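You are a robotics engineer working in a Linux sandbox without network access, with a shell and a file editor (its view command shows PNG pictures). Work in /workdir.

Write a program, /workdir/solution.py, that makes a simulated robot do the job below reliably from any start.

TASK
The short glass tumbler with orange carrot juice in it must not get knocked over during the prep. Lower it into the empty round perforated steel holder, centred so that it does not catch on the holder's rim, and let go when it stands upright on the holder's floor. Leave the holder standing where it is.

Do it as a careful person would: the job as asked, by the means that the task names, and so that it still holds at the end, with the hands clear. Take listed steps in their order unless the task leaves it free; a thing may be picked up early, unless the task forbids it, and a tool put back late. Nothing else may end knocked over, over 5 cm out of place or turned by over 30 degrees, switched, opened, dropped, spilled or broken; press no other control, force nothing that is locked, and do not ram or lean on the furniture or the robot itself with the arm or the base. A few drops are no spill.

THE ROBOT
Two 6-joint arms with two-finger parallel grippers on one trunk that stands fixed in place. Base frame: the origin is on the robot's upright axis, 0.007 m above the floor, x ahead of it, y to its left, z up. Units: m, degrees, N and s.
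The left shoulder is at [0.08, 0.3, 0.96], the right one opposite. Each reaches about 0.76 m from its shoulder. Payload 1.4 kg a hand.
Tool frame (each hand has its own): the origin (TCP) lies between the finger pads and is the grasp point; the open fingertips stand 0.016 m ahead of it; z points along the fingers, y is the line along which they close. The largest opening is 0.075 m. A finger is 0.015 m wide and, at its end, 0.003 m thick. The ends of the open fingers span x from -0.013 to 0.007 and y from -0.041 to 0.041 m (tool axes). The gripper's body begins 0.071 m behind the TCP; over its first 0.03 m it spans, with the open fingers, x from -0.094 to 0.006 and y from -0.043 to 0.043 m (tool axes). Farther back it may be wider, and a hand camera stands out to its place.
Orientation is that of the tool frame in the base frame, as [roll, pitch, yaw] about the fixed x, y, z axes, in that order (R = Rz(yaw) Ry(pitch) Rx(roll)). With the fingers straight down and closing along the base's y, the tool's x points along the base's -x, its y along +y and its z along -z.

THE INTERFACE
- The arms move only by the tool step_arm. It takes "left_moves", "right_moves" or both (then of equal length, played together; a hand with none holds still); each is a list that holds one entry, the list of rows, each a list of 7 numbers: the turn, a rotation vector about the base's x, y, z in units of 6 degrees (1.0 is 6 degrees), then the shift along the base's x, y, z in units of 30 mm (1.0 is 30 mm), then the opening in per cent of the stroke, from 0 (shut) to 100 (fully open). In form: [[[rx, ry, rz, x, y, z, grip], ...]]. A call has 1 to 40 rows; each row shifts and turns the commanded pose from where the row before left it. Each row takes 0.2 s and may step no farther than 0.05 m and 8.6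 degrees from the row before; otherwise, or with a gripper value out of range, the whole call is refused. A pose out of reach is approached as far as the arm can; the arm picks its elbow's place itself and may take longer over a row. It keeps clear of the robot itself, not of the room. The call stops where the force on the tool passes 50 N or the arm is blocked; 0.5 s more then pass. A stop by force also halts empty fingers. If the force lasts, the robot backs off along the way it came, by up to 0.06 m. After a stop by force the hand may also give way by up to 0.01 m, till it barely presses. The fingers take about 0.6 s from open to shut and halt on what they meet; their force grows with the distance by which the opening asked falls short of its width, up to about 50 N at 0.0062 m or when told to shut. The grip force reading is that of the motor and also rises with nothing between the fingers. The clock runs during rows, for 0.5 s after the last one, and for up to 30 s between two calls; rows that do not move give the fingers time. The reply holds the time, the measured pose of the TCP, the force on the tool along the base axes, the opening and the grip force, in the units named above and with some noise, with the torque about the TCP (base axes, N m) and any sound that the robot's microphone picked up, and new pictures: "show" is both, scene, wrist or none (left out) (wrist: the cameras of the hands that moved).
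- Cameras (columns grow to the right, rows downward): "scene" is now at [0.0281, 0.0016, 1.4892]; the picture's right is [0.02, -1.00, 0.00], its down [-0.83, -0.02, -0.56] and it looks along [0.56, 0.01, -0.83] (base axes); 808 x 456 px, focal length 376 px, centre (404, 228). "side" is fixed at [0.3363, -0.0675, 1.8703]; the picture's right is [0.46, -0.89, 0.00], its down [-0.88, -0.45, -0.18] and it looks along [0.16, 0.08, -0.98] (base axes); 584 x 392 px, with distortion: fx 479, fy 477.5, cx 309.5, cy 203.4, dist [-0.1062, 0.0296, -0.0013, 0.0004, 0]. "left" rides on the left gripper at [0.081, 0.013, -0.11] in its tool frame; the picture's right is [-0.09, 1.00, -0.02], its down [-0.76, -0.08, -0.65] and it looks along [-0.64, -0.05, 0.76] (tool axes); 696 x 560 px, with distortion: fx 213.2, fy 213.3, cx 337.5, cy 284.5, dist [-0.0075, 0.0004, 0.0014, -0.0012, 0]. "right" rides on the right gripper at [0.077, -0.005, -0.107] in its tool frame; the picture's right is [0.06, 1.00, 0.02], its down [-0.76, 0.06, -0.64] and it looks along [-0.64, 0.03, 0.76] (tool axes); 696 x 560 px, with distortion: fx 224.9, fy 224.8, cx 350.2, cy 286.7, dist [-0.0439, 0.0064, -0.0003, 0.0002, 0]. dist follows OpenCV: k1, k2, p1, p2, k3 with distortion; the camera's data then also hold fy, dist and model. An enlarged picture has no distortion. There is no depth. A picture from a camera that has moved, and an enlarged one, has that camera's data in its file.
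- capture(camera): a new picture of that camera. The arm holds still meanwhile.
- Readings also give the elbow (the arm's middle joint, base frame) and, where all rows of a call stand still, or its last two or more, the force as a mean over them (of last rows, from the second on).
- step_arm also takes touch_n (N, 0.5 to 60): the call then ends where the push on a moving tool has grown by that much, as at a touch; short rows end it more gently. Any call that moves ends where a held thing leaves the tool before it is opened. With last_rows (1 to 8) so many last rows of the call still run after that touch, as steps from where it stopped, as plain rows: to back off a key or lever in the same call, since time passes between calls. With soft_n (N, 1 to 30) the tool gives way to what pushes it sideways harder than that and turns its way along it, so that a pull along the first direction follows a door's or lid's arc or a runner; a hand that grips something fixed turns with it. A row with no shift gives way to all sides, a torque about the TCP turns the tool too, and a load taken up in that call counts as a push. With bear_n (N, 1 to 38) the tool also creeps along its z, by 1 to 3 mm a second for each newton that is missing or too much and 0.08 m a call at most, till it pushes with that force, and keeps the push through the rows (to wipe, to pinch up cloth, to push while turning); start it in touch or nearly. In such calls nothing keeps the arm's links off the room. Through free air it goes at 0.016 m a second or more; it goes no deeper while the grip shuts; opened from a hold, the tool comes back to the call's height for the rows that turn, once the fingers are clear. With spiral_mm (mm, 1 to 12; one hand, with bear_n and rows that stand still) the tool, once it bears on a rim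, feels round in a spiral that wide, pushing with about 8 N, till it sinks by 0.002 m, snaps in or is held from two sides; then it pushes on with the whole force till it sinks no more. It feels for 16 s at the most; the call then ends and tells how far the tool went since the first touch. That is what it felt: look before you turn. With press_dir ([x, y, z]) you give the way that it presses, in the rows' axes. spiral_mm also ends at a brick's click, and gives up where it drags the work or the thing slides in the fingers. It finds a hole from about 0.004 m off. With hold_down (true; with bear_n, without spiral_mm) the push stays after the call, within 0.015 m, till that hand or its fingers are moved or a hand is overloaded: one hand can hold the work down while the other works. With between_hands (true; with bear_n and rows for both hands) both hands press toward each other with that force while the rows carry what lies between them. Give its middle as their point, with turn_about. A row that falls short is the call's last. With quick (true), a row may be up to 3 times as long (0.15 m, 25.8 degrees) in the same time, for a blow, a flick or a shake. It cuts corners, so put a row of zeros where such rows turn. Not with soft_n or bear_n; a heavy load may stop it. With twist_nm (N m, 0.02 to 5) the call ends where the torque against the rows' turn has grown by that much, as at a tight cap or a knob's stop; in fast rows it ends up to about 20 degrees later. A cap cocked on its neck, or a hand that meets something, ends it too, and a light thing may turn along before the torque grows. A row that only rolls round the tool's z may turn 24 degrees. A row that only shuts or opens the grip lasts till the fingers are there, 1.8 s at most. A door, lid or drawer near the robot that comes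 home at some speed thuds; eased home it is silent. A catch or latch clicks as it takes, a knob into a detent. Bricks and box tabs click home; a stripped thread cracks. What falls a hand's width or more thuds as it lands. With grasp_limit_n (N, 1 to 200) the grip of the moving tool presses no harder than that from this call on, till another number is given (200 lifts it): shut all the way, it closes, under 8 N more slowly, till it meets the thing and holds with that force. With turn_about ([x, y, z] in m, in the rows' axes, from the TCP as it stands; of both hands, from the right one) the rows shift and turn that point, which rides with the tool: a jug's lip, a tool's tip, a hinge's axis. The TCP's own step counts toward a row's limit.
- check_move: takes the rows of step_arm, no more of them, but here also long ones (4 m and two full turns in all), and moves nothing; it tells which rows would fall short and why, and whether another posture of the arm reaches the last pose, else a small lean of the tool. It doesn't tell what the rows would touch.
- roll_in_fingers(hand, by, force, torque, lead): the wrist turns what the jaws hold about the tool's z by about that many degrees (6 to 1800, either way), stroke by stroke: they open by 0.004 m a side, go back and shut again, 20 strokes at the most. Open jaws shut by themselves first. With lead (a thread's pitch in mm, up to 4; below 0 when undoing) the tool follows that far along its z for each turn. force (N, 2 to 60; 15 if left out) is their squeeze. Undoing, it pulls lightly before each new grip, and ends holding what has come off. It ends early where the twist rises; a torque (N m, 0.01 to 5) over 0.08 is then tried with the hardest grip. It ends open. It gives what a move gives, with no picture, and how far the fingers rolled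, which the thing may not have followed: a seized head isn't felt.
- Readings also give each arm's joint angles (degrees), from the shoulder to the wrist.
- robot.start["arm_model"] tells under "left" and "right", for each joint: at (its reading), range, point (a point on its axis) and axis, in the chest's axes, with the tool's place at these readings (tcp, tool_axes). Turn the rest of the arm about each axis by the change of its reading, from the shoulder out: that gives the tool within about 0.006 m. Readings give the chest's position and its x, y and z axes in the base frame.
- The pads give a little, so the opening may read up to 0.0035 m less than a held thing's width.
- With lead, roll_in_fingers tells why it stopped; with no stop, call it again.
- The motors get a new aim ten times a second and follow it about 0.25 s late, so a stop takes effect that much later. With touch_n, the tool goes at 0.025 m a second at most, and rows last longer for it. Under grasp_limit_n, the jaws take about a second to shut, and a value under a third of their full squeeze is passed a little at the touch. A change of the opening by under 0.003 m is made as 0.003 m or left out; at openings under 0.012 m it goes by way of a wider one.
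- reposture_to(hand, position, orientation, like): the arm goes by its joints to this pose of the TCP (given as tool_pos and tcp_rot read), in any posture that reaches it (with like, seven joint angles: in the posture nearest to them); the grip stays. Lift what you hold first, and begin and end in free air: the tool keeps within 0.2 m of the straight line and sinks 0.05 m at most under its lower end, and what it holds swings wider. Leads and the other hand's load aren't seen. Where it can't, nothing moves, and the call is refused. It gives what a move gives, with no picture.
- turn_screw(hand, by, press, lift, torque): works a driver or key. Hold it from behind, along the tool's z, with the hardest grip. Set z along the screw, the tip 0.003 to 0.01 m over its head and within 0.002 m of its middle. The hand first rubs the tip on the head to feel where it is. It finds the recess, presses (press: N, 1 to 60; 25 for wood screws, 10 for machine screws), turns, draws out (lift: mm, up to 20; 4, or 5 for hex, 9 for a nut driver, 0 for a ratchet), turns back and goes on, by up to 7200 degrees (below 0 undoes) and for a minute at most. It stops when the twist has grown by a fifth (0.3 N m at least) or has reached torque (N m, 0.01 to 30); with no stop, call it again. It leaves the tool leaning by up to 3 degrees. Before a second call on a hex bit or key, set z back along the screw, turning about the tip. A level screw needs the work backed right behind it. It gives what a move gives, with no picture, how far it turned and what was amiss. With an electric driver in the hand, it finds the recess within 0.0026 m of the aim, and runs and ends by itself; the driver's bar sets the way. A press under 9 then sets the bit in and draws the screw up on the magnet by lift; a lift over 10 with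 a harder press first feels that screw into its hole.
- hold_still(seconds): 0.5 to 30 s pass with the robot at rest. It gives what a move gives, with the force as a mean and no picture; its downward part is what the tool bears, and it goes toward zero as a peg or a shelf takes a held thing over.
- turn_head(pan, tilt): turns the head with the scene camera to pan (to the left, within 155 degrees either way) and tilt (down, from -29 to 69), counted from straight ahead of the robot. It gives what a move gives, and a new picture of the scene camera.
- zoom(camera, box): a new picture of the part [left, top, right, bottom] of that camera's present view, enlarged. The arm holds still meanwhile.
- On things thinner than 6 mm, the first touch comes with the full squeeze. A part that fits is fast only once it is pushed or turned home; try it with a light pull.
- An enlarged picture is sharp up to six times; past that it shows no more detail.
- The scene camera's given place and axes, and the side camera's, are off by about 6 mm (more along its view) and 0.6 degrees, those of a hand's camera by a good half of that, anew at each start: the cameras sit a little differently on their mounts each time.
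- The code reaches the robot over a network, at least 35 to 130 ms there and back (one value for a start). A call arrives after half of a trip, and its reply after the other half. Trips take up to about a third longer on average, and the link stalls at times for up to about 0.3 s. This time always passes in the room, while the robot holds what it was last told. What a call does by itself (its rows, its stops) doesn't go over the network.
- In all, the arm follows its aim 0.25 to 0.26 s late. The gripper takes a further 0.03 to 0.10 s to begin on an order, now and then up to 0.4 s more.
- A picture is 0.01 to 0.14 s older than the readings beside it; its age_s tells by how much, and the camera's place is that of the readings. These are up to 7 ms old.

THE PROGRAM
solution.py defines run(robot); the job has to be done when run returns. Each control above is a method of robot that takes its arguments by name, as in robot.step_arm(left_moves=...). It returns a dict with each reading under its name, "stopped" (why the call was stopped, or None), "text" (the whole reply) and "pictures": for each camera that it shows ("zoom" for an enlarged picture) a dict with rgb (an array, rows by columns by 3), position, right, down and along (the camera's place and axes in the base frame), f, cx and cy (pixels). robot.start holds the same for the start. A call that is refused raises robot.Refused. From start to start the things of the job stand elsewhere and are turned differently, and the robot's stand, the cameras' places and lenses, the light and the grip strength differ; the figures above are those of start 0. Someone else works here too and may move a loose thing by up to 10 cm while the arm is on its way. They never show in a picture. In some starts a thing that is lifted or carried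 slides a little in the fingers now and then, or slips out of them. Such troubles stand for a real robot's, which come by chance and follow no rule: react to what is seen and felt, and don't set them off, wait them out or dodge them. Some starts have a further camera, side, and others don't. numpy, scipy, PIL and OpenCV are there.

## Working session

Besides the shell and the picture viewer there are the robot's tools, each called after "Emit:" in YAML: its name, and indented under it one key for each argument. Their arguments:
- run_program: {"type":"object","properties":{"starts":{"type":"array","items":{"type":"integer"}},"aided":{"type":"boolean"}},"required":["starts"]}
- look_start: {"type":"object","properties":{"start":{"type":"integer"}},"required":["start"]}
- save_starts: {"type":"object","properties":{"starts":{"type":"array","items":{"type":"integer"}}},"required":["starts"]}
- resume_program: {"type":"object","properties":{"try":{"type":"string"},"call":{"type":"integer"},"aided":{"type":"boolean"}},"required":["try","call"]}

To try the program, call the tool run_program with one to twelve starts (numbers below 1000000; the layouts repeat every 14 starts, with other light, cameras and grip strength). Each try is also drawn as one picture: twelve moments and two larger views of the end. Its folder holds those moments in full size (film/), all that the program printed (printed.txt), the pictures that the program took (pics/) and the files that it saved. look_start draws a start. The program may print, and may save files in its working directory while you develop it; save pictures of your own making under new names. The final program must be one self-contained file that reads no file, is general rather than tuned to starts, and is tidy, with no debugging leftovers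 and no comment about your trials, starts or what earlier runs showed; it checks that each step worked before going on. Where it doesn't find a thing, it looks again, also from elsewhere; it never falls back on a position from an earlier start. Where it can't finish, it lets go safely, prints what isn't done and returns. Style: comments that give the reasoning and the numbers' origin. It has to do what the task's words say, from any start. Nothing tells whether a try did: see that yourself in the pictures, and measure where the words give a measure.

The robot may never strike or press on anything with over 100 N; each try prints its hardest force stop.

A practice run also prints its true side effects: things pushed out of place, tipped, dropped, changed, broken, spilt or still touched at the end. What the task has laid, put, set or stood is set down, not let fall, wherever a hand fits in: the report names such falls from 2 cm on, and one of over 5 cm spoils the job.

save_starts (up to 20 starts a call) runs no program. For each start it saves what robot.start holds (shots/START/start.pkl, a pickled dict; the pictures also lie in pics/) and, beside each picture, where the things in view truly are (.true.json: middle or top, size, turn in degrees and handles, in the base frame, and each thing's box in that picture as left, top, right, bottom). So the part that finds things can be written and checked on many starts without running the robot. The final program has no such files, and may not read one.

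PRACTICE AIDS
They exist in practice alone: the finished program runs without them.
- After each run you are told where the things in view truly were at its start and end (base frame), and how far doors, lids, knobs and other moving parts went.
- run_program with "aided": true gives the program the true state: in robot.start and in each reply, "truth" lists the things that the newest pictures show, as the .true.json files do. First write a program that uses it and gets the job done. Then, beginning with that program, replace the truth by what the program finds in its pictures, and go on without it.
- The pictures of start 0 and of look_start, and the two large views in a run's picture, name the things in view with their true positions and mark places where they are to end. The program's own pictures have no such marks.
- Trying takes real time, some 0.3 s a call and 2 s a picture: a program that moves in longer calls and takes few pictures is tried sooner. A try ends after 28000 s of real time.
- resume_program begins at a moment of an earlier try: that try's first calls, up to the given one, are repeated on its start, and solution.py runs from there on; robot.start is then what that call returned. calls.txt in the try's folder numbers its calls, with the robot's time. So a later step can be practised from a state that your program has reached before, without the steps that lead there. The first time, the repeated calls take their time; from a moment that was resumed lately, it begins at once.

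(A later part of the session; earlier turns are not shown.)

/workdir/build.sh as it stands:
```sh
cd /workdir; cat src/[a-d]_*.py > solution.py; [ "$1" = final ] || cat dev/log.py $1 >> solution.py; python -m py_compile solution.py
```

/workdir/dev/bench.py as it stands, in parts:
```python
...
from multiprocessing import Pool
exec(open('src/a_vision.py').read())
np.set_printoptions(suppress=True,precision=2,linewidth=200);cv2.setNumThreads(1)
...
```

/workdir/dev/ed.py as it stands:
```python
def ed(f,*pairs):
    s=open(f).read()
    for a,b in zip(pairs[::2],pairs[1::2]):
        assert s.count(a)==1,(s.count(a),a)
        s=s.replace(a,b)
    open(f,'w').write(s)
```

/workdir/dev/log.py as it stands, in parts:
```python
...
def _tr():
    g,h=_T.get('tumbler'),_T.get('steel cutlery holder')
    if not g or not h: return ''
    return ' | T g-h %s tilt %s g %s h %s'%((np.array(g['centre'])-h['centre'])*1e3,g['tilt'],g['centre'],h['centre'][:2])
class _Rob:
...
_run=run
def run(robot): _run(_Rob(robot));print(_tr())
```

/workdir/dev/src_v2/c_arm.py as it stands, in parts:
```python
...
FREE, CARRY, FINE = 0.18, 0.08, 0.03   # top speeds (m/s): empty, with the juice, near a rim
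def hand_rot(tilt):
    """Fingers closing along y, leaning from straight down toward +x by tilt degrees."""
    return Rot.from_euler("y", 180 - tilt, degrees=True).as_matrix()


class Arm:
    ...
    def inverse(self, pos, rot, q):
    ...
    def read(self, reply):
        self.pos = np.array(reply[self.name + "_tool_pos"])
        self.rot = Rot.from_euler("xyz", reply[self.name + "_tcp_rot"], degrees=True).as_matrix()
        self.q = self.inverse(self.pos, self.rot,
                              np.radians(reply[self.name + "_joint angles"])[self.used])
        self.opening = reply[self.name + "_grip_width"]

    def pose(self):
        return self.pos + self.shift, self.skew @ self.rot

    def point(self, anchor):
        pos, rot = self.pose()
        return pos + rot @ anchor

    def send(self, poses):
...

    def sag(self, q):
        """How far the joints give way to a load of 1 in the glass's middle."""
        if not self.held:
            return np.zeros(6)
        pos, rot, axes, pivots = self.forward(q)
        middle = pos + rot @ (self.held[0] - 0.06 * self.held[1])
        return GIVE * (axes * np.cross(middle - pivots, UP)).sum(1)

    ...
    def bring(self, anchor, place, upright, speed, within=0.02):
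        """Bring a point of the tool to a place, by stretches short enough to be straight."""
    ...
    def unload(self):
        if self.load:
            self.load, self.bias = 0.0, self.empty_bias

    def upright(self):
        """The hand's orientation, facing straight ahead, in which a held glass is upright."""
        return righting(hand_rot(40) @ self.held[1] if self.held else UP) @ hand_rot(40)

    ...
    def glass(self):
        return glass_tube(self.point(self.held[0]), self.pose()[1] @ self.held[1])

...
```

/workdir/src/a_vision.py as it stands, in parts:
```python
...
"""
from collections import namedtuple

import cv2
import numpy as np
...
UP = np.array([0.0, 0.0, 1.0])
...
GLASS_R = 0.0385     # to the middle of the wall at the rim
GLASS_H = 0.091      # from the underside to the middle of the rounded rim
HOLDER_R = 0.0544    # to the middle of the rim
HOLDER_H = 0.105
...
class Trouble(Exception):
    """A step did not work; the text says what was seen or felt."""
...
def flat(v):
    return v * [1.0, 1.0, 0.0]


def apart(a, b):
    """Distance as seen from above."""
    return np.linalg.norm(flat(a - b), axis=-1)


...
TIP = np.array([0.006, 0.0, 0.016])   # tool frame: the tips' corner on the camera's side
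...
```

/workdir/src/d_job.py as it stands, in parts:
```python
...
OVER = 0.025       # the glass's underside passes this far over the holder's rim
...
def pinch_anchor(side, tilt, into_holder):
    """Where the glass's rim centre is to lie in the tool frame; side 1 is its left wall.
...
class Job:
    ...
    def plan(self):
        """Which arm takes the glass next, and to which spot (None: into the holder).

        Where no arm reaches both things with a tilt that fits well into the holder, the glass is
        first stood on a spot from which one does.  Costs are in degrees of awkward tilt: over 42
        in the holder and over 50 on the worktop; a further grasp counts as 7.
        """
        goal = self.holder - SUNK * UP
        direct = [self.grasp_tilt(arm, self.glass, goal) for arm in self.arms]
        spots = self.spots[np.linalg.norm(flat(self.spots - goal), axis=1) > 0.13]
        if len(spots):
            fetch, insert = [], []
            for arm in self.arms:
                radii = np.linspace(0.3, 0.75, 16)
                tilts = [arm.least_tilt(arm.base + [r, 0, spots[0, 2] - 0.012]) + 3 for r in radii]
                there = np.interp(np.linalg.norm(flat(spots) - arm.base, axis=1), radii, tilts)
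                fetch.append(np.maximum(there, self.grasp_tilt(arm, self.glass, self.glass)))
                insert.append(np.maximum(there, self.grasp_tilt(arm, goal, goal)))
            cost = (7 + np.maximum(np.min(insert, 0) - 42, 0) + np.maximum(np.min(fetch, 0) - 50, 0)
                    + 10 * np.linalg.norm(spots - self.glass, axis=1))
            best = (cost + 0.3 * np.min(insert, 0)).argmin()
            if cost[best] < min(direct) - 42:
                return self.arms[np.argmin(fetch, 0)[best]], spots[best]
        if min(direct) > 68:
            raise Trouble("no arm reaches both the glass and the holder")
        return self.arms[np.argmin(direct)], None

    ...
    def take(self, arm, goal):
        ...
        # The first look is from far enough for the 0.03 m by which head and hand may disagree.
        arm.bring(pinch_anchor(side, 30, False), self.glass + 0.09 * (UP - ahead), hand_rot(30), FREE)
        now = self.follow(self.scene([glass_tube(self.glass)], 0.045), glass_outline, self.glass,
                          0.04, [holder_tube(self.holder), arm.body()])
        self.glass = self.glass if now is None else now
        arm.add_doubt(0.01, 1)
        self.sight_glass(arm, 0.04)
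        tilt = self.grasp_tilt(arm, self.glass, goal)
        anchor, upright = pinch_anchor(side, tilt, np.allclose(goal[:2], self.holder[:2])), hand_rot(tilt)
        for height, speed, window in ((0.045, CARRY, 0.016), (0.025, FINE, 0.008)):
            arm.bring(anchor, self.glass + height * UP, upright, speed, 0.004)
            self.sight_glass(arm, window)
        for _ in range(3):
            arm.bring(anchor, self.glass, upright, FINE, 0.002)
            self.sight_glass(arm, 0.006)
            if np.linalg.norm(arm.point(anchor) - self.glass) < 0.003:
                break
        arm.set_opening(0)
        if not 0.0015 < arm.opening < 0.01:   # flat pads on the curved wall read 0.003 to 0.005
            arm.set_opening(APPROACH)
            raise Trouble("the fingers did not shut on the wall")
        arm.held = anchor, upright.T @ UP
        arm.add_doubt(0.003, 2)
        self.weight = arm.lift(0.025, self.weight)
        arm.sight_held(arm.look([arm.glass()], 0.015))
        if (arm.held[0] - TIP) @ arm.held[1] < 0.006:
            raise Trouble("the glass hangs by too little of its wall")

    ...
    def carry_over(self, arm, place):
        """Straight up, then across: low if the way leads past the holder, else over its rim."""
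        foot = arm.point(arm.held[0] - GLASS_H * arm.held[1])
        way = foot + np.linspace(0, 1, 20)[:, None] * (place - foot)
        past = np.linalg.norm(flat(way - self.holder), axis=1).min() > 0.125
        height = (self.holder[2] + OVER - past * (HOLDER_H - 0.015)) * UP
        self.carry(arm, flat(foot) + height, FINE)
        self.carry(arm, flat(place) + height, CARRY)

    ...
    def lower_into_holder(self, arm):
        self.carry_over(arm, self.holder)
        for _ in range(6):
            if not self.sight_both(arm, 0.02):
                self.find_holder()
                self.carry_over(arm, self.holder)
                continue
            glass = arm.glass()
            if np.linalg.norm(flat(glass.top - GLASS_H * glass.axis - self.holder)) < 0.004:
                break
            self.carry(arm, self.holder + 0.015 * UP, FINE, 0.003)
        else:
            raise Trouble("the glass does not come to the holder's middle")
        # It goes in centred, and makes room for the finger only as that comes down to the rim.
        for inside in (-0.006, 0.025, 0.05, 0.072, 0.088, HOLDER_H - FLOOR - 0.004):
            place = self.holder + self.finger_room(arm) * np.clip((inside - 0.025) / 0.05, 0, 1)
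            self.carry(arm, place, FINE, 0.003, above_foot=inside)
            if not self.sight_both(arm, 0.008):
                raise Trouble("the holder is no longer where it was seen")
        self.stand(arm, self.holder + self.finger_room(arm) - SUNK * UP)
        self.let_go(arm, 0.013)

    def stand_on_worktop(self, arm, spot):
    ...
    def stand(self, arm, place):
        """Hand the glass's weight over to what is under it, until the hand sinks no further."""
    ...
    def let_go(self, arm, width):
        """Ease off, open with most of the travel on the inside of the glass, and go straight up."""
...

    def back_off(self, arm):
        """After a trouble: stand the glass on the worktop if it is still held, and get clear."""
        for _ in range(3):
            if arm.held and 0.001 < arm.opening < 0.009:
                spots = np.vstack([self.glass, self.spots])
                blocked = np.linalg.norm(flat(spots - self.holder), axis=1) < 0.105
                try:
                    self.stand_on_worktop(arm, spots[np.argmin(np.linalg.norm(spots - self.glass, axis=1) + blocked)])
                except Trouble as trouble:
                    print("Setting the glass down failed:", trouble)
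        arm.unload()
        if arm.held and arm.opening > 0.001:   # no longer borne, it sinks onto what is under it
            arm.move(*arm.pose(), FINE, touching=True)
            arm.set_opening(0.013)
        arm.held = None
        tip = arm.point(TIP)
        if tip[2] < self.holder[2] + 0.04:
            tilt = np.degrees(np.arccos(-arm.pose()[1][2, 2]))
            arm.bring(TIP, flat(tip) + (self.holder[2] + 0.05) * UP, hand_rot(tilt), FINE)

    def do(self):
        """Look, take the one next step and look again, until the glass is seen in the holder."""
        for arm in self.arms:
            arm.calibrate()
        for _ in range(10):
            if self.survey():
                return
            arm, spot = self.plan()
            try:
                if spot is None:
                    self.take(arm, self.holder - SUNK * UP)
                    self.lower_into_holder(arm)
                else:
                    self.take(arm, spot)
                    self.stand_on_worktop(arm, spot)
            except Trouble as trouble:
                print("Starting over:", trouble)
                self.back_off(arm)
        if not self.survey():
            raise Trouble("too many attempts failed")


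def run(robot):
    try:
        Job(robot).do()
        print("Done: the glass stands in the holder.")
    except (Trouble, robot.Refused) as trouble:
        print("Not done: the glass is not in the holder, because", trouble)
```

View /workdir/my/plan.png

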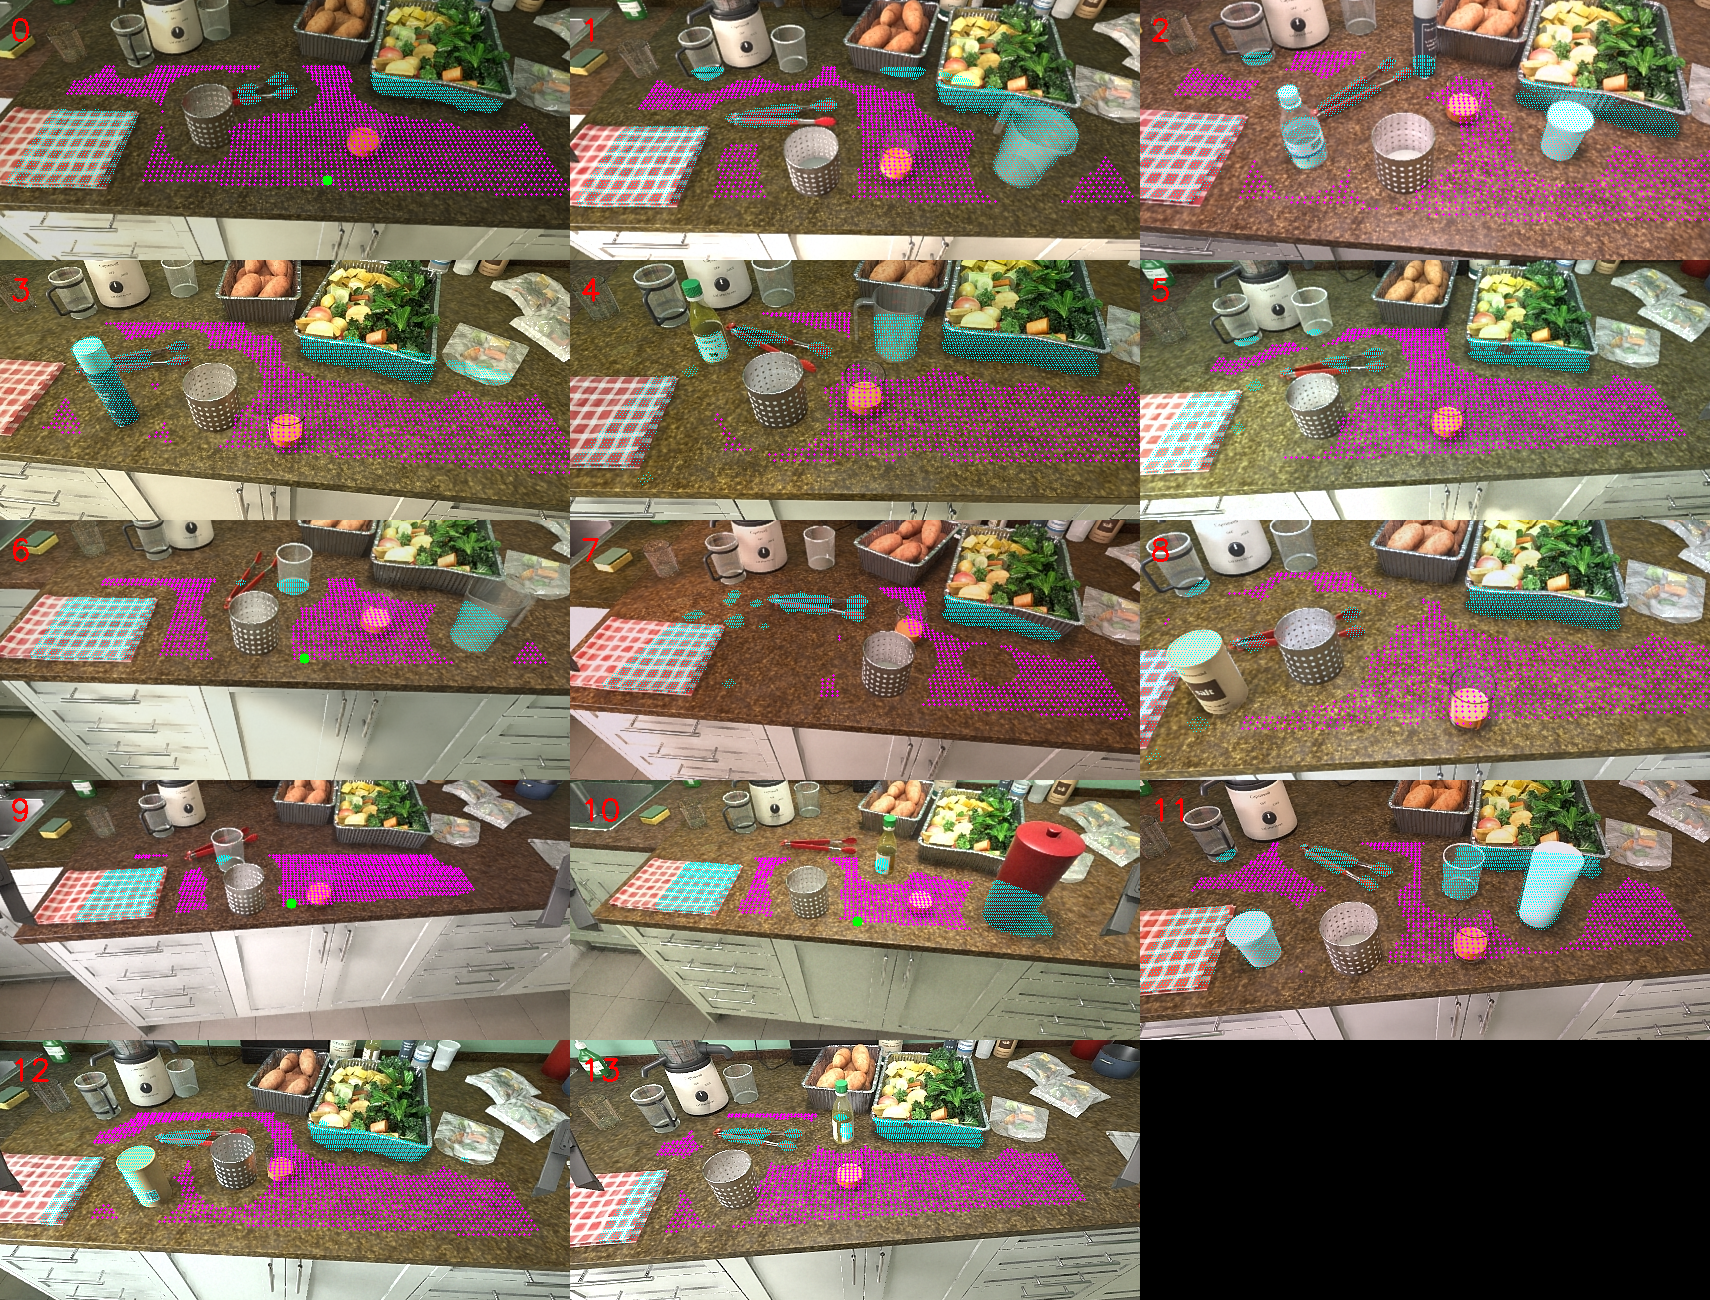

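```bash
cd /workdir && python - <<'EOF'
exec(open('dev/ed.py').read())
s=open('src/d_job.py').read()
i=s.index('    def back_off');k=s.index('    def do(self)')
s=s[:i]+'''    def back_off(self, arm):
        """After a trouble: stand the glass down if it is still held, and get the hand clear."""
        spots = np.vstack([self.glass, self.spots])
        blocked = apart(spots, self.holder) < HOLDER_R + GLASS_R + 0.012
        spot = spots[np.argmin(apart(spots, self.glass) + blocked)]
        for last in (False, False, False, True):
            arm.rest()
            try:
                if arm.held and last:   # straight down, onto whatever is under it
                    self.stand(arm, flat(arm.glass().top) + spot[2] * UP)
                    self.let_go(arm, 0.013)
                elif arm.held:
                    self.stand_on_worktop(arm, spot)
                elif arm.point(TIP)[2] < self.holder[2] + 0.04:
                    tilt = np.degrees(np.arccos(-arm.pose()[1][2, 2]))
                    above = flat(arm.point(TIP)) + (self.holder[2] + 0.05) * UP
                    arm.bring(TIP, above, hand_rot(tilt), FINE)
                return
            except Trouble as trouble:
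                print("Getting clear failed:", trouble)
        raise Trouble(f"the {arm.name} hand cannot get clear")

'''+s[k:]
open('src/d_job.py','w').write(s)
ed('src/d_job.py',
'''        spots = self.spots[np.linalg.norm(flat(self.spots - goal), axis=1) > 0.13]
''','''        spots = self.spots[apart(self.spots, goal) > 0.13]
''',
'np.interp(np.linalg.norm(flat(spots) - arm.base, axis=1), radii, tilts)','np.interp(apart(spots, arm.base), radii, tilts)',
'10 * np.linalg.norm(spots - self.glass, axis=1))','10 * apart(spots, self.glass))',
'''        past = np.linalg.norm(flat(way - self.holder), axis=1).min() > 0.125
        height = (self.holder[2] + OVER - past * (HOLDER_H - 0.015)) * UP
''','''        past = apart(way, self.holder).min() > HOLDER_R + GLASS_R + 0.03
        height = (self.holder[2] + OVER - past * (HOLDER_H - 0.005)) * UP
''',
'if np.linalg.norm(flat(glass.top - GLASS_H * glass.axis - self.holder)) < 0.004:','if apart(glass.top - GLASS_H * glass.axis, self.holder) < 0.004:',
'@ arm.held[1] < 0.006:','@ arm.held[1] < 0.008:',
'''        anchor, upright = pinch_anchor(side, tilt, np.allclose(goal[:2], self.holder[:2])), hand_rot(tilt)
''','''        anchor = pinch_anchor(side, tilt, apart(goal, self.holder) < HOLDER_R)
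        upright = hand_rot(tilt)
''')
ed('src/c_arm.py','''    def upright(self):''','''    def rest(self):
        """Stand still till a dropped glass has stopped rocking, and feel whether it is still held."""
        with suppress(Trouble):
            self.send([self.sent] * 6)
        if not self.pinches():
            self.unload()
            self.held, self.lead = None, self.inverse(*self.sent, self.q) - self.q

    def upright(self):''',
'''    def sag(self, q):''','''    def pinches(self):
        return 0.0015 < self.opening < 0.01   # flat pads on the curved wall read 0.003 to 0.007

    def sag(self, q):''')
ed('src/d_job.py','''        if not 0.0015 < arm.opening < 0.01:   # flat pads on the curved wall read 0.003 to 0.005
''','''        if not arm.pinches():
''')
ed('src/a_vision.py','from collections import namedtuple\n','from collections import namedtuple\nfrom contextlib import suppress\n')
ed('dev/log.py',"def run(robot): _run(_Rob(robot));print(_tr())","def run(robot): _run(_Rob(robot));print(_tr())")
EOF
sh build.sh
```

```text
(no output)
```

Emit:
run_program:
  starts: [32,33,34,35,36,37,38,39,40,41,42,44]
  aided: true

```text
start 32: the program ran to its end; ended at 104 s after 73 calls; force stops 0; side effects: none; picture: runs/025_start32/film.png
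truly, at the start (base frame, m): tumbler middle [0.542, -0.007, 0.96], turned 120.0 degrees; cutlery holder top [0.532, 0.165, 0.917], turned 106.0 degrees; steel cutlery holder middle [0.532, 0.165, 0.967], turned 106.0 degrees; tea towel middle [0.503, 0.571, 0.917], its own corners [[0.388, 0.405, 0.915], [0.393, 0.407, 0.917], [0.392, 0.413, 0.918], [0.392, 0.418, 0.92]], 26% lying open; olive oil bottle middle [0.69, 0.338, 1.011], turned 32.0 degrees; green oil cap middle [0.69, 0.338, 1.1], turned 32.0 degrees; spinach leaf middle [0.653, -0.463, 0.995], turned -113.0 degrees; kale sprig middle [0.661, -0.485, 0.98], turned -79.0 degrees; spinach leaf middle [0.669, -0.41, 0.992], turned -126.0 degrees; carrot chunk middle [0.677, -0.413, 0.979], turned -111.0 degrees
truly, at the end (base frame, m): tumbler middle [0.535, 0.156, 0.964], turned 139.0 degrees; tea towel middle [0.503, 0.571, 0.917], its own corners [[0.388, 0.405, 0.915], [0.393, 0.407, 0.917], [0.392, 0.413, 0.918], [0.392, 0.418, 0.92]], 26% lying open; spinach leaf middle [0.653, -0.463, 0.995], turned -113.0 degrees; green oil cap middle [0.69, 0.338, 1.1], turned 32.0 degrees; steel cutlery holder middle [0.532, 0.166, 0.967], turned 105.0 degrees; spinach leaf middle [0.669, -0.41, 0.992], turned -126.0 degrees; kale sprig middle [0.661, -0.485, 0.98], turned -79.0 degrees; carrot chunk middle [0.677, -0.413, 0.979], turned -111.0 degrees; olive oil bottle middle [0.69, 0.338, 1.011], turned 32.0 degrees; kale sprig middle [0.697, -0.48, 1.005], turned 173.0 degrees; carrot chunk middle [0.705, -0.392, 0.99], turned -107.0 degrees; kale sprig middle [0.69, -0.452, 0.958], turned 64.0 degrees
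truly, parts that move: juicer dial turns from 0 (shut) to 60 (open) degrees: 0 at the start, 0 to 0 on the way, 0 at the end
Done: the glass stands in the holder.
 | T g-h [  3. -10.  -3.] tilt 0 g [0.535, 0.156, 0.964] h [0.532, 0.166]

start 33: the program ran to its end; ended at 100 s after 69 calls; force stops 0; side effects: none; picture: runs/025_start33/film.png
truly, at the start (base frame, m): tumbler middle [0.48, -0.061, 0.959], turned -114.0 degrees; cutlery holder top [0.499, 0.232, 0.916], turned -41.0 degrees; tea towel middle [0.471, 0.618, 0.916], its own corners [[0.367, 0.445, 0.914], [0.371, 0.447, 0.916], [0.37, 0.453, 0.917], [0.37, 0.458, 0.92]], 26% lying open; steel cutlery holder middle [0.499, 0.232, 0.966], turned -41.0 degrees; second prep counter cupboard door middle [0.415, -0.29, 0.519], turned to 0.0 degrees (shut 0.0, open 94.0); spinach leaf middle [0.688, -0.403, 0.995], turned -110.0 degrees; spinach leaf middle [0.701, -0.349, 0.992], turned -122.0 degrees; carrot chunk middle [0.71, -0.352, 0.978], turned -107.0 degrees; kale sprig middle [0.699, -0.425, 0.979], turned -75.0 degrees; kale sprig middle [0.725, -0.39, 0.957], turned 68.0 degrees; kale sprig middle [0.734, -0.267, 0.987], turned -70.0 degrees; carrot chunk middle [0.736, -0.329, 0.989], turned -102.0 degrees; kale sprig middle [0.744, -0.294, 0.966], turned -142.0 degrees; apple piece middle [0.726, -0.189, 1.002], turned -96.0 degrees
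truly, at the end (base frame, m): tumbler middle [0.504, 0.224, 0.963], turned -82.0 degrees; tea towel middle [0.471, 0.618, 0.916], its own corners [[0.367, 0.445, 0.914], [0.371, 0.447, 0.916], [0.37, 0.453, 0.917], [0.37, 0.458, 0.92]], 26% lying open; steel cutlery holder middle [0.499, 0.233, 0.966], turned -41.0 degrees; spinach leaf middle [0.688, -0.403, 0.995], turned -110.0 degrees; kale sprig middle [0.699, -0.425, 0.979], turned -75.0 degrees; spinach leaf middle [0.701, -0.349, 0.992], turned -122.0 degrees
truly, parts that move: second prep counter cupboard door turns from 0 (shut) to 94 (open) degrees: 0 at the start, 0 to 0 on the way, 0 at the end; juicer dial turns from 0 (shut) to 60 (open) degrees: 0 at the start, 0 to 0 on the way, 0 at the end; top left prep counter drawer slides from 0 (shut) to 825 (open) mm: 0 at the start, 0 to 0 on the way, 0 at the end
Done: the glass stands in the holder.
 | T g-h [ 5. -9. -3.] tilt 0 g [0.504, 0.224, 0.963] h [0.499, 0.233]

start 34: the program ran to its end; ended at 163 s after 113 calls; force stops 0; side effects: none; picture: runs/025_start34/film.png
truly, at the start (base frame, m): tumbler middle [0.658, -0.226, 0.965], turned -161.0 degrees; cutlery holder top [0.613, 0.07, 0.922], turned -116.0 degrees; measuring jug middle [0.617, -0.473, 0.992], turned -81.0 degrees; steel cutlery holder middle [0.613, 0.07, 0.972], turned -116.0 degrees; tea towel middle [0.663, 0.523, 0.922], its own corners [[0.543, 0.361, 0.92], [0.548, 0.362, 0.922], [0.547, 0.369, 0.923], [0.547, 0.374, 0.925]], 26% lying open; second prep counter cupboard door middle [0.521, -0.375, 0.524], turned to 0.0 degrees (shut 0.0, open 94.0)
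truly, at the end (base frame, m): tumbler middle [0.621, 0.075, 0.969], turned -137.0 degrees; cutlery holder top [0.613, 0.069, 0.922], turned -116.0 degrees; measuring jug middle [0.617, -0.473, 0.992], turned -81.0 degrees; tea towel middle [0.663, 0.523, 0.922], its own corners [[0.543, 0.361, 0.92], [0.548, 0.362, 0.922], [0.547, 0.369, 0.923], [0.547, 0.374, 0.925]], 26% lying open
truly, parts that move: second prep counter cupboard door turns from 0 (shut) to 94 (open) degrees: 0 at the start, 0 to 0 on the way, 0 at the end
Done: the glass stands in the holder.
 | T g-h [ 8.  6. -3.] tilt 0 g [0.621, 0.075, 0.969] h [0.613, 0.069]

start 35: the program ran to its end; ended at 103 s after 76 calls; force stops 0; side effects: none; picture: runs/025_start35/film.png
truly, at the start (base frame, m): tumbler middle [0.642, -0.15, 0.951], turned 14.0 degrees; cutlery holder top [0.496, -0.08, 0.908], turned -138.0 degrees; steel cutlery holder middle [0.496, -0.08, 0.958], turned -138.0 degrees; tea towel middle [0.573, 0.52, 0.908], its own corners [[0.446, 0.363, 0.906], [0.451, 0.364, 0.908], [0.45, 0.371, 0.909], [0.451, 0.376, 0.911]], 26% lying open; second prep counter cupboard door middle [0.39, -0.371, 0.511], turned to 0.0 degrees (shut 0.0, open 94.0); apple piece middle [0.712, -0.315, 0.994], turned -104.0 degrees; spinach leaf middle [0.665, -0.47, 0.985], turned -135.0 degrees; apple piece middle [0.733, -0.29, 0.947], turned 121.0 degrees; kale sprig middle [0.71, -0.393, 0.979], turned -78.0 degrees; carrot chunk middle [0.673, -0.474, 0.971], turned -116.0 degrees
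truly, at the end (base frame, m): tumbler middle [0.502, -0.07, 0.955], turned 24.0 degrees; cutlery holder top [0.499, -0.077, 0.908], turned -138.0 degrees; tea towel middle [0.573, 0.52, 0.908], its own corners [[0.446, 0.363, 0.906], [0.451, 0.364, 0.908], [0.45, 0.371, 0.909], [0.451, 0.376, 0.911]], 26% lying open; spinach leaf middle [0.645, -0.522, 0.987], turned -119.0 degrees; spinach leaf middle [0.665, -0.47, 0.985], turned -135.0 degrees; kale sprig middle [0.653, -0.545, 0.971], turned -83.0 degrees; carrot chunk middle [0.673, -0.474, 0.971], turned -116.0 degrees; kale sprig middle [0.688, -0.543, 0.997], turned 169.0 degrees; carrot chunk middle [0.703, -0.455, 0.982], turned -110.0 degrees; kale sprig middle [0.683, -0.514, 0.949], turned 60.0 degrees; kale sprig middle [0.71, -0.393, 0.979], turned -78.0 degrees
truly, parts that move: second prep counter cupboard door turns from 0 (shut) to 94 (open) degrees: 0 at the start, 0 to 0 on the way, 0 at the end
Done: the glass stands in the holder.
 | T g-h [ 3.  7. -3.] tilt 0 g [0.502, -0.07, 0.955] h [0.499, -0.077]

start 36: the program ran to its end; ended at 139 s after 91 calls; force stops 0; side effects: none; picture: runs/025_start36/film.png
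truly, at the start (base frame, m): tumbler middle [0.426, -0.08, 0.956], turned 131.0 degrees; cutlery holder top [0.545, 0.22, 0.913], turned 9.0 degrees; salt lid middle [0.465, 0.378, 1.045], turned -88.0 degrees; salt canister middle [0.465, 0.378, 0.977], turned -88.0 degrees; tea towel middle [0.458, 0.649, 0.913], its own corners [[0.354, 0.475, 0.911], [0.359, 0.477, 0.913], [0.357, 0.484, 0.914], [0.357, 0.489, 0.916]], 26% lying open; second prep counter cupboard door middle [0.402, -0.259, 0.515], turned to 0.0 degrees (shut 0.0, open 94.0); steel cutlery holder middle [0.545, 0.22, 0.963], turned 9.0 degrees; spinach leaf middle [0.688, -0.319, 0.988], turned -121.0 degrees; spinach leaf middle [0.676, -0.373, 0.992], turned -110.0 degrees; carrot chunk middle [0.697, -0.321, 0.975], turned -107.0 degrees; kale sprig middle [0.686, -0.395, 0.976], turned -75.0 degrees; kale sprig middle [0.721, -0.237, 0.984], turned -70.0 degrees; apple piece middle [0.713, -0.159, 0.999], turned -96.0 degrees; kale sprig middle [0.712, -0.36, 0.954], turned 67.0 degrees; carrot chunk middle [0.723, -0.299, 0.986], turned -102.0 degrees; kale sprig middle [0.731, -0.264, 0.963], turned -143.0 degrees
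truly, at the end (base frame, m): tumbler middle [0.549, 0.213, 0.96], turned 162.0 degrees; cutlery holder top [0.545, 0.22, 0.913], turned 9.0 degrees; salt lid middle [0.465, 0.378, 1.045], turned -88.0 degrees; salt canister middle [0.465, 0.378, 0.977], turned -88.0 degrees; tea towel middle [0.458, 0.649, 0.913], its own corners [[0.354, 0.475, 0.911], [0.359, 0.477, 0.913], [0.357, 0.484, 0.914], [0.357, 0.489, 0.916]], 26% lying open; steel cutlery holder middle [0.545, 0.22, 0.963], turned 9.0 degrees; spinach leaf middle [0.676, -0.373, 0.992], turned -110.0 degrees; tongs middle [0.639, 0.271, 0.925], turned -74.0 degrees; kale sprig middle [0.686, -0.395, 0.976], turned -75.0 degrees
truly, parts that move: second prep counter cupboard door turns from 0 (shut) to 94 (open) degrees: 0 at the start, 0 to 0 on the way, 0 at the end; juicer dial turns from 0 (shut) to 60 (open) degrees: 0 at the start, 0 to 0 on the way, 0 at the end; juicer auger turns from 0 (shut) to 360 (open) degrees: 0 at the start, 0 to 0 on the way, 0 at the end
Starting over: stopped in row 9 (left hand): the held thing left the tool; the commanded pose is now the measured one
Done: the glass stands in the holder.
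 | T g-h [ 4. -7. -3.] tilt 0 g [0.549, 0.213, 0.96] h [0.545, 0.22]

start 37: the program ran to its end; ended at 188 s after 131 calls; force stops 0; side effects: none; picture: runs/025_start37/film.png
truly, at the start (base frame, m): tumbler middle [0.628, -0.109, 0.955], turned -132.0 degrees; cutlery holder top [0.609, 0.107, 0.911], turned 14.0 degrees; steel cutlery holder middle [0.609, 0.107, 0.962], turned 14.0 degrees; tea towel middle [0.649, 0.549, 0.912], its own corners [[0.55, 0.372, 0.91], [0.554, 0.374, 0.912], [0.553, 0.381, 0.913], [0.552, 0.386, 0.915]], 26% lying open; pulp cup middle [0.796, 0.179, 0.966], turned -143.0 degrees; second prep counter cupboard door middle [0.619, -0.361, 0.514], turned to 0.0 degrees (shut 0.0, open 94.0)
truly, at the end (base frame, m): tumbler middle [0.615, 0.112, 0.959], turned -114.0 degrees; cutlery holder top [0.609, 0.107, 0.911], turned 13.0 degrees; tea towel middle [0.649, 0.549, 0.912], its own corners [[0.55, 0.372, 0.91], [0.554, 0.374, 0.912], [0.553, 0.381, 0.913], [0.552, 0.386, 0.915]], 26% lying open
truly, parts that move: second prep counter cupboard door turns from 0 (shut) to 94 (open) degrees: 0 at the start, 0 to 0 on the way, 0 at the end
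Starting over: stopped in row 7 (left hand): the held thing left the tool; the commanded pose is now the measured one
Done: the glass stands in the holder.
 | T g-h [ 6.  5. -3.] tilt 0 g [0.615, 0.112, 0.959] h [0.609, 0.107]

start 38: the program ran to its end; ended at 157 s after 111 calls; force stops 0; side effects: none; picture: runs/025_start38/film.png
truly, at the start (base frame, m): tumbler middle [0.611, -0.196, 0.95], turned 1.0 degrees; cutlery holder top [0.615, 0.128, 0.906], turned -84.0 degrees; red pitcher middle [0.591, -0.45, 1.032], turned -44.0 degrees; steel cutlery holder middle [0.615, 0.128, 0.957], turned -84.0 degrees; pitcher lid middle [0.574, -0.433, 1.175], turned -44.0 degrees; second prep counter cupboard door middle [0.504, -0.331, 0.509], turned to 0.0 degrees (shut 0.0, open 94.0); tea towel middle [0.706, 0.556, 0.906], its own corners [[0.575, 0.402, 0.904], [0.58, 0.403, 0.906], [0.58, 0.41, 0.908], [0.58, 0.415, 0.91]], 26% lying open; carrot chunk middle [0.784, -0.44, 0.969], turned -117.0 degrees; olive oil bottle middle [0.78, -0.104, 1.0], turned -156.0 degrees; apple piece middle [0.827, -0.282, 0.992], turned -105.0 degrees; kale sprig middle [0.793, -0.48, 0.947], turned 59.0 degrees; kale sprig middle [0.828, -0.36, 0.978], turned -84.0 degrees; carrot chunk middle [0.814, -0.422, 0.98], turned -112.0 degrees
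truly, at the end (base frame, m): tumbler middle [0.62, 0.125, 0.954], turned 38.0 degrees; cutlery holder top [0.617, 0.127, 0.906], turned -83.0 degrees; pitcher lid middle [0.574, -0.433, 1.175], turned -44.0 degrees; red pitcher middle [0.591, -0.45, 1.032], turned -44.0 degrees
truly, parts that move: second prep counter cupboard door turns from 0 (shut) to 94 (open) degrees: 0 at the start, 0 to 0 on the way, 0 at the end
Done: the glass stands in the holder.
 | T g-h [ 3. -2. -3.] tilt 0 g [0.62, 0.125, 0.954] h [0.617, 0.127]

start 39: the program ran to its end; ended at 88 s after 62 calls; force stops 0; side effects: none; picture: runs/025_start39/film.png
truly, at the start (base frame, m): tumbler middle [0.468, -0.1, 0.958], turned 36.0 degrees; cutlery holder top [0.452, 0.144, 0.915], turned 143.0 degrees; deli tub lid middle [0.45, 0.341, 1.004], turned 125.0 degrees; small deli tub middle [0.45, 0.341, 0.959], turned 125.0 degrees; tea towel middle [0.461, 0.607, 0.915], its own corners [[0.364, 0.43, 0.913], [0.369, 0.432, 0.915], [0.367, 0.438, 0.916], [0.367, 0.443, 0.919]], 26% lying open; cotton candy middle [0.568, -0.266, 1.004], turned -145.0 degrees; second prep counter cupboard door middle [0.444, -0.302, 0.518], turned to 0.0 degrees (shut 0.0, open 94.0); steel cutlery holder middle [0.452, 0.144, 0.965], turned 143.0 degrees; pulp cup middle [0.66, -0.092, 0.966], turned -113.0 degrees; spinach leaf middle [0.732, -0.349, 0.992], turned -125.0 degrees; spinach leaf middle [0.723, -0.404, 0.994], turned -107.0 degrees; carrot chunk middle [0.741, -0.351, 0.979], turned -105.0 degrees
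truly, at the end (base frame, m): tumbler middle [0.457, 0.134, 0.962], turned 61.0 degrees; cutlery holder top [0.453, 0.144, 0.915], turned 142.0 degrees; deli tub lid middle [0.45, 0.341, 1.004], turned 125.0 degrees; small deli tub middle [0.45, 0.341, 0.959], turned 125.0 degrees; tea towel middle [0.461, 0.607, 0.915], its own corners [[0.364, 0.43, 0.913], [0.369, 0.432, 0.915], [0.367, 0.438, 0.916], [0.367, 0.443, 0.919]], 26% lying open; cotton candy middle [0.568, -0.266, 1.004], turned -145.0 degrees; steel cutlery holder middle [0.453, 0.144, 0.965], turned 142.0 degrees
truly, parts that move: second prep counter cupboard door turns from 0 (shut) to 94 (open) degrees: 0 at the start, 0 to 0 on the way, 0 at the end
Done: the glass stands in the holder.
 | T g-h [  4. -10.  -3.] tilt 0 g [0.457, 0.134, 0.962] h [0.453, 0.144]

start 40: the program ran to its end; ended at 96 s after 66 calls; force stops 0; side effects: none; picture: runs/025_start40/film.png
truly, at the start (base frame, m): tumbler middle [0.568, 0.004, 0.96], turned 103.0 degrees; cutlery holder top [0.566, 0.124, 0.917], turned 88.0 degrees; salt lid middle [0.498, 0.332, 1.049], turned 81.0 degrees; salt canister middle [0.498, 0.332, 0.981], turned 81.0 degrees; steel cutlery holder middle [0.566, 0.124, 0.967], turned 88.0 degrees; marker pen middle [0.358, -0.763, 0.923], turned -63.0 degrees; spinach leaf middle [0.628, -0.35, 0.996], turned -116.0 degrees; kale sprig middle [0.635, -0.373, 0.98], turned -82.0 degrees; tongs middle [0.724, 0.244, 0.929], turned -90.0 degrees; spinach leaf middle [0.646, -0.298, 0.992], turned -129.0 degrees; kale sprig middle [0.671, -0.369, 1.005], turned 170.0 degrees
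truly, at the end (base frame, m): tumbler middle [0.571, 0.129, 0.964], turned 116.0 degrees; salt lid middle [0.498, 0.332, 1.049], turned 81.0 degrees; salt canister middle [0.498, 0.332, 0.981], turned 81.0 degrees; spinach leaf middle [0.628, -0.35, 0.996], turned -116.0 degrees; kale sprig middle [0.635, -0.373, 0.98], turned -82.0 degrees; marker pen middle [0.358, -0.763, 0.923], turned -63.0 degrees; kale sprig middle [0.671, -0.369, 1.005], turned 170.0 degrees; spinach leaf middle [0.646, -0.298, 0.992], turned -129.0 degrees; tea towel middle [0.529, 0.69, 0.917], its own corners [[0.405, 0.53, 0.915], [0.41, 0.531, 0.917], [0.409, 0.538, 0.918], [0.41, 0.543, 0.92]], 26% lying open; carrot chunk middle [0.654, -0.301, 0.978], turned -114.0 degrees; kale sprig middle [0.665, -0.341, 0.958], turned 61.0 degrees
Done: the glass stands in the holder.
 | T g-h [ 7.  7. -3.] tilt 0 g [0.571, 0.129, 0.964] h [0.564, 0.122]

start 41: the program ran to its end; ended at 98 s after 70 calls; force stops 0; side effects: none; picture: runs/025_start41/film.png
truly, at the start (base frame, m): tumbler middle [0.55, 0.018, 0.954], turned -40.0 degrees; steel cutlery holder middle [0.507, 0.308, 0.961], turned -71.0 degrees; tea towel middle [0.459, 0.687, 0.91], its own corners [[0.36, 0.511, 0.909], [0.365, 0.513, 0.91], [0.363, 0.52, 0.912], [0.363, 0.525, 0.914]], 26% lying open; second prep counter cupboard door middle [0.428, -0.222, 0.513], turned to 0.0 degrees (shut 0.0, open 94.0); spinach leaf middle [0.705, -0.328, 0.989], turned -108.0 degrees; kale sprig middle [0.716, -0.349, 0.974], turned -73.0 degrees; spinach leaf middle [0.716, -0.273, 0.986], turned -121.0 degrees; carrot chunk middle [0.724, -0.276, 0.973], turned -106.0 degrees; kale sprig middle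 [0.741, -0.314, 0.951], turned 69.0 degrees
truly, at the end (base frame, m): tumbler middle [0.513, 0.3, 0.958], turned -7.0 degrees; steel cutlery holder middle [0.507, 0.308, 0.961], turned -71.0 degrees; tea towel middle [0.459, 0.687, 0.91], its own corners [[0.36, 0.511, 0.909], [0.365, 0.513, 0.91], [0.363, 0.52, 0.912], [0.363, 0.525, 0.914]], 26% lying open
truly, parts that move: second prep counter cupboard door turns from 0 (shut) to 94 (open) degrees: 0 at the start, 0 to 0 on the way, 0 at the end; juicer dial turns from 0 (shut) to 60 (open) degrees: 0 at the start, 0 to 0 on the way, 0 at the end; top left prep counter drawer slides from 0 (shut) to 825 (open) mm: 0 at the start, 0 to 0 on the way, 0 at the end
Done: the glass stands in the holder.
 | T g-h [ 6. -8. -3.] tilt 0 g [0.513, 0.3, 0.958] h [0.507, 0.308]

start 42: the program ran to its end; ended at 235 s after 157 calls; force stops 0; side effects: none; picture: runs/025_start42/film.png
truly, at the start (base frame, m): tumbler middle [0.546, -0.18, 0.949], turned -161.0 degrees; cutlery holder top [0.595, 0.172, 0.906], turned -146.0 degrees; steel cutlery holder middle [0.595, 0.172, 0.956], turned -146.0 degrees; tea towel middle [0.551, 0.541, 0.906], its own corners [[0.432, 0.378, 0.904], [0.436, 0.38, 0.906], [0.435, 0.386, 0.907], [0.436, 0.391, 0.909]], 26% lying open; second prep counter cupboard door middle [0.411, -0.358, 0.509], turned to 0.0 degrees (shut 0.0, open 94.0); spinach leaf middle [0.69, -0.444, 0.981], turned -127.0 degrees; carrot chunk middle [0.699, -0.447, 0.968], turned -112.0 degrees; spinach leaf middle [0.673, -0.497, 0.985], turned -115.0 degrees; apple piece middle [0.73, -0.286, 0.992], turned -101.0 degrees; kale sprig middle [0.731, -0.365, 0.977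], turned -76.0 degrees; kale sprig middle [0.681, -0.519, 0.969], turned -80.0 degrees
truly, at the end (base frame, m): tumbler middle [0.599, 0.164, 0.953], turned -128.0 degrees; cutlery holder top [0.595, 0.172, 0.906], turned -147.0 degrees; tea towel middle [0.551, 0.541, 0.906], its own corners [[0.432, 0.378, 0.904], [0.436, 0.38, 0.906], [0.435, 0.386, 0.907], [0.436, 0.391, 0.909]], 26% lying open; spinach leaf middle [0.673, -0.497, 0.985], turned -115.0 degrees; spinach leaf middle [0.69, -0.444, 0.981], turned -127.0 degrees; kale sprig middle [0.681, -0.519, 0.969], turned -80.0 degrees; carrot chunk middle [0.699, -0.447, 0.968], turned -112.0 degrees
truly, parts that move: second prep counter cupboard door turns from 0 (shut) to 94 (open) degrees: 0 at the start, 0 to 0 on the way, 0 at the end; juicer dial turns from 0 (shut) to 60 (open) degrees: 0 at the start, 0 to 0 on the way, 0 at the end; juicer auger turns from 0 (shut) to 360 (open) degrees: 0 at the start, 0 to 0 on the way, 0 at the end; top left prep counter drawer slides from 0 (shut) to 825 (open) mm: 0 at the start, 0 to 0 on the way, 0 at the end
Starting over: stopped in row 7 (left hand): the held thing left the tool; the commanded pose is now the measured one
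Starting over: stopped in row 7 (left hand): the held thing left the tool; the commanded pose is now the measured one
Done: the glass stands in the holder.
 | T g-h [ 4. -8. -3.] tilt 0 g [0.599, 0.164, 0.953] h [0.595, 0.172]

start 44: the program ran to its end; ended at 90 s after 73 calls; force stops 0; side effects: glass tipped; spilled 62 ml or g; spilled 16 ml, which were soaked up; glass was dropped, not set down; something was spilt; picture: runs/025_start44/film.png
truly, at the start (base frame, m): tumbler middle [0.625, -0.076, 0.966], turned -39.0 degrees; cutlery holder top [0.467, 0.044, 0.922], turned 142.0 degrees; water bottle middle [0.498, 0.236, 1.007], turned -149.0 degrees; white bottle cap middle [0.498, 0.236, 1.089], turned -149.0 degrees; steel cutlery holder middle [0.467, 0.044, 0.973], turned 142.0 degrees; tea towel middle [0.508, 0.572, 0.923], its own corners [[0.382, 0.414, 0.921], [0.387, 0.415, 0.922], [0.386, 0.422, 0.924], [0.387, 0.427, 0.926]], 26% lying open; deli tub lid middle [0.53, -0.269, 1.012], turned 12.0 degrees; spinach leaf middle [0.592, -0.47, 1.001], turned -117.0 degrees; small deli tub middle [0.53, -0.269, 0.966], turned 12.0 degrees; kale sprig middle [0.599, -0.492, 0.986], turned -82.0 degrees; spinach leaf middle [0.61, -0.417, 0.999], turned -134.0 degrees; carrot chunk middle [0.619, -0.421, 0.986], turned -115.0 degrees; kale sprig middle [0.635, -0.489, 1.011], turned 169.0 degrees; kale sprig middle [0.629, -0.461, 0.964], turned 60.0 degrees; carrot chunk middle [0.648, -0.402, 0.996], turned -110.0 degrees; tongs middle [0.703, 0.168, 0.935], turned -44.0 degrees
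truly, at the end (base frame, m): tumbler middle [0.585, 0.047, 0.957], turned 12.0 degrees; cutlery holder top [0.467, 0.044, 0.922], turned 142.0 degrees; white bottle cap middle [0.498, 0.236, 1.089], turned -149.0 degrees; deli tub lid middle [0.53, -0.269, 1.012], turned 12.0 degrees; water bottle middle [0.498, 0.236, 1.007], turned -149.0 degrees; tea towel middle [0.508, 0.572, 0.923], its own corners [[0.382, 0.414, 0.921], [0.387, 0.415, 0.922], [0.386, 0.422, 0.924], [0.387, 0.427, 0.926]], 26% lying open; spinach leaf middle [0.592, -0.47, 1.001], turned -117.0 degrees; small deli tub middle [0.53, -0.269, 0.966], turned 12.0 degrees; spinach leaf middle [0.61, -0.417, 0.999], turned -134.0 degrees; kale sprig middle [0.599, -0.492, 0.986], turned -82.0 degrees; carrot chunk middle [0.619, -0.421, 0.986], turned -115.0 degrees; kale sprig middle [0.635, -0.489, 1.011], turned 169.0 degrees; carrot chunk middle [0.648, -0.402, 0.996], turned -110.0 degrees; kale sprig middle [0.629, -0.461, 0.964], turned 60.0 degrees; kale sprig middle [0.654, -0.34, 0.994], turned -77.0 degrees; kale sprig middle [0.661, -0.368, 0.972], turned -150.0 degrees
Starting over: stopped in row 6 (right hand): the held thing left the tool; the commanded pose is now the measured one
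Not done: the glass is not in the holder, because the glass is nowhere to be seen
 | T g-h [118.   3. -16.] tilt 87 g [0.585, 0.047, 0.957] h [0.467, 0.044]
```

```bash
cd /workdir && for s in 36 37 42 44; do echo "=== $s"; grep -B5 '## back_off' runs/025_start$s/log.txt | grep -E '^mv . [LT]|## (take|back)' | sed -E 's/shift \[[^]]*\] skew \[[^]]*\]//; s/est g-h[^|]*//' | cut -c1-150; done
```

```text
=== 36
mv l T0.30 [ 444  -59 1031] tilt 38 miss [ 2.8 -2.2  5.4] w 0.0 t 38
## back_off    | T g-h [-122. -300.   -7.] tilt 0 g [0.423, -0.08, 0.956] h [0.545, 0.22]
=== 37
mv l T0.38 [ 587  -50 1024] tilt 53 miss [ 6.  -5.8 17.2] w 0.0 t 92
## back_off    | T g-h [  -6. -132.   -7.] tilt 0 g [0.603, -0.025, 0.955] h [0.609, 0.107]
=== 42
mv l T0.72 [ 487  -53 1024] tilt 41 miss [ 9.9 -8.8 17.5] w 0.0 t 90
## back_off    | T g-h [-135. -254.   -7.] tilt 0 g [0.46, -0.082, 0.949] h [0.595, 0.172]
mv l T0.72 [ 488  -53 1023] tilt 41 miss [10.  -9.3 19.2] w 0.0 t 131
## back_off    | T g-h [-134. -255.   -7.] tilt 0 g [0.461, -0.083, 0.949] h [0.595, 0.172]
=== 44
mv r T0.30 [ 606  -42 1033] tilt 49 miss [-0.6 -0.5  2.4] w 4.8 t 39
## take  depth 13.9 lat -37.2 | T g-h [ 159. -118.   20.] tilt 1 g [0.626, -0.074, 0.993] h [0.467, 0.044]
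mv r L0.27 [ 596  -44 1084] tilt 54 miss [ 0.1 -1.2 -5.8] w 4.3 t 43
mv r L0.27 [ 588  -48 1133] tilt 60 miss [ 8.4  2.2 -7.2] w 0.0 t 45
## back_off    | T g-h [118.   3. -16.] tilt 87 g [0.585, 0.047, 0.957] h [0.467, 0.044]
```

```bash
cd /workdir && sed -n 22,30p runs/025_start44/calls.txt | tr '\n' ';'; cat > dev/x_slip.py <<'EOF'

def run(robot):
    import numpy as np
    def show(tag,r):
        g=[t for t in r.get('truth',[]) if t['name']=='tumbler']
        print(tag,r.get('t'),'z',r.get('right_tool_pos'),'w',r.get('right_grip_width'),'ff',r.get('right_finger_force'),(g[0]['centre'],g[0]['tilt']) if g else '',(r['stopped'] or '')[:20])
    show('start',robot.start);show('c',robot.capture(camera='right'))
    for k in range(9):
        r=robot.step_arm(right_moves=[[[0.045,-0.11,0,-0.035,-0.015,0.19,0]]],show='wrist');show('s%d'%k,r)
        if r['right_grip_width']<0.001: break
EOF
sh build.sh dev/x_slip.py
```

```text
22 33.9 s zoom;23 35.5 s step_arm;24 38.9 s step_arm;25 39.0 s zoom;26 42.6 s step_arm;27 44.8 s step_arm;28 46.6 s step_arm;29 50.3 s step_arm;30 54.3 s step_arm;
```

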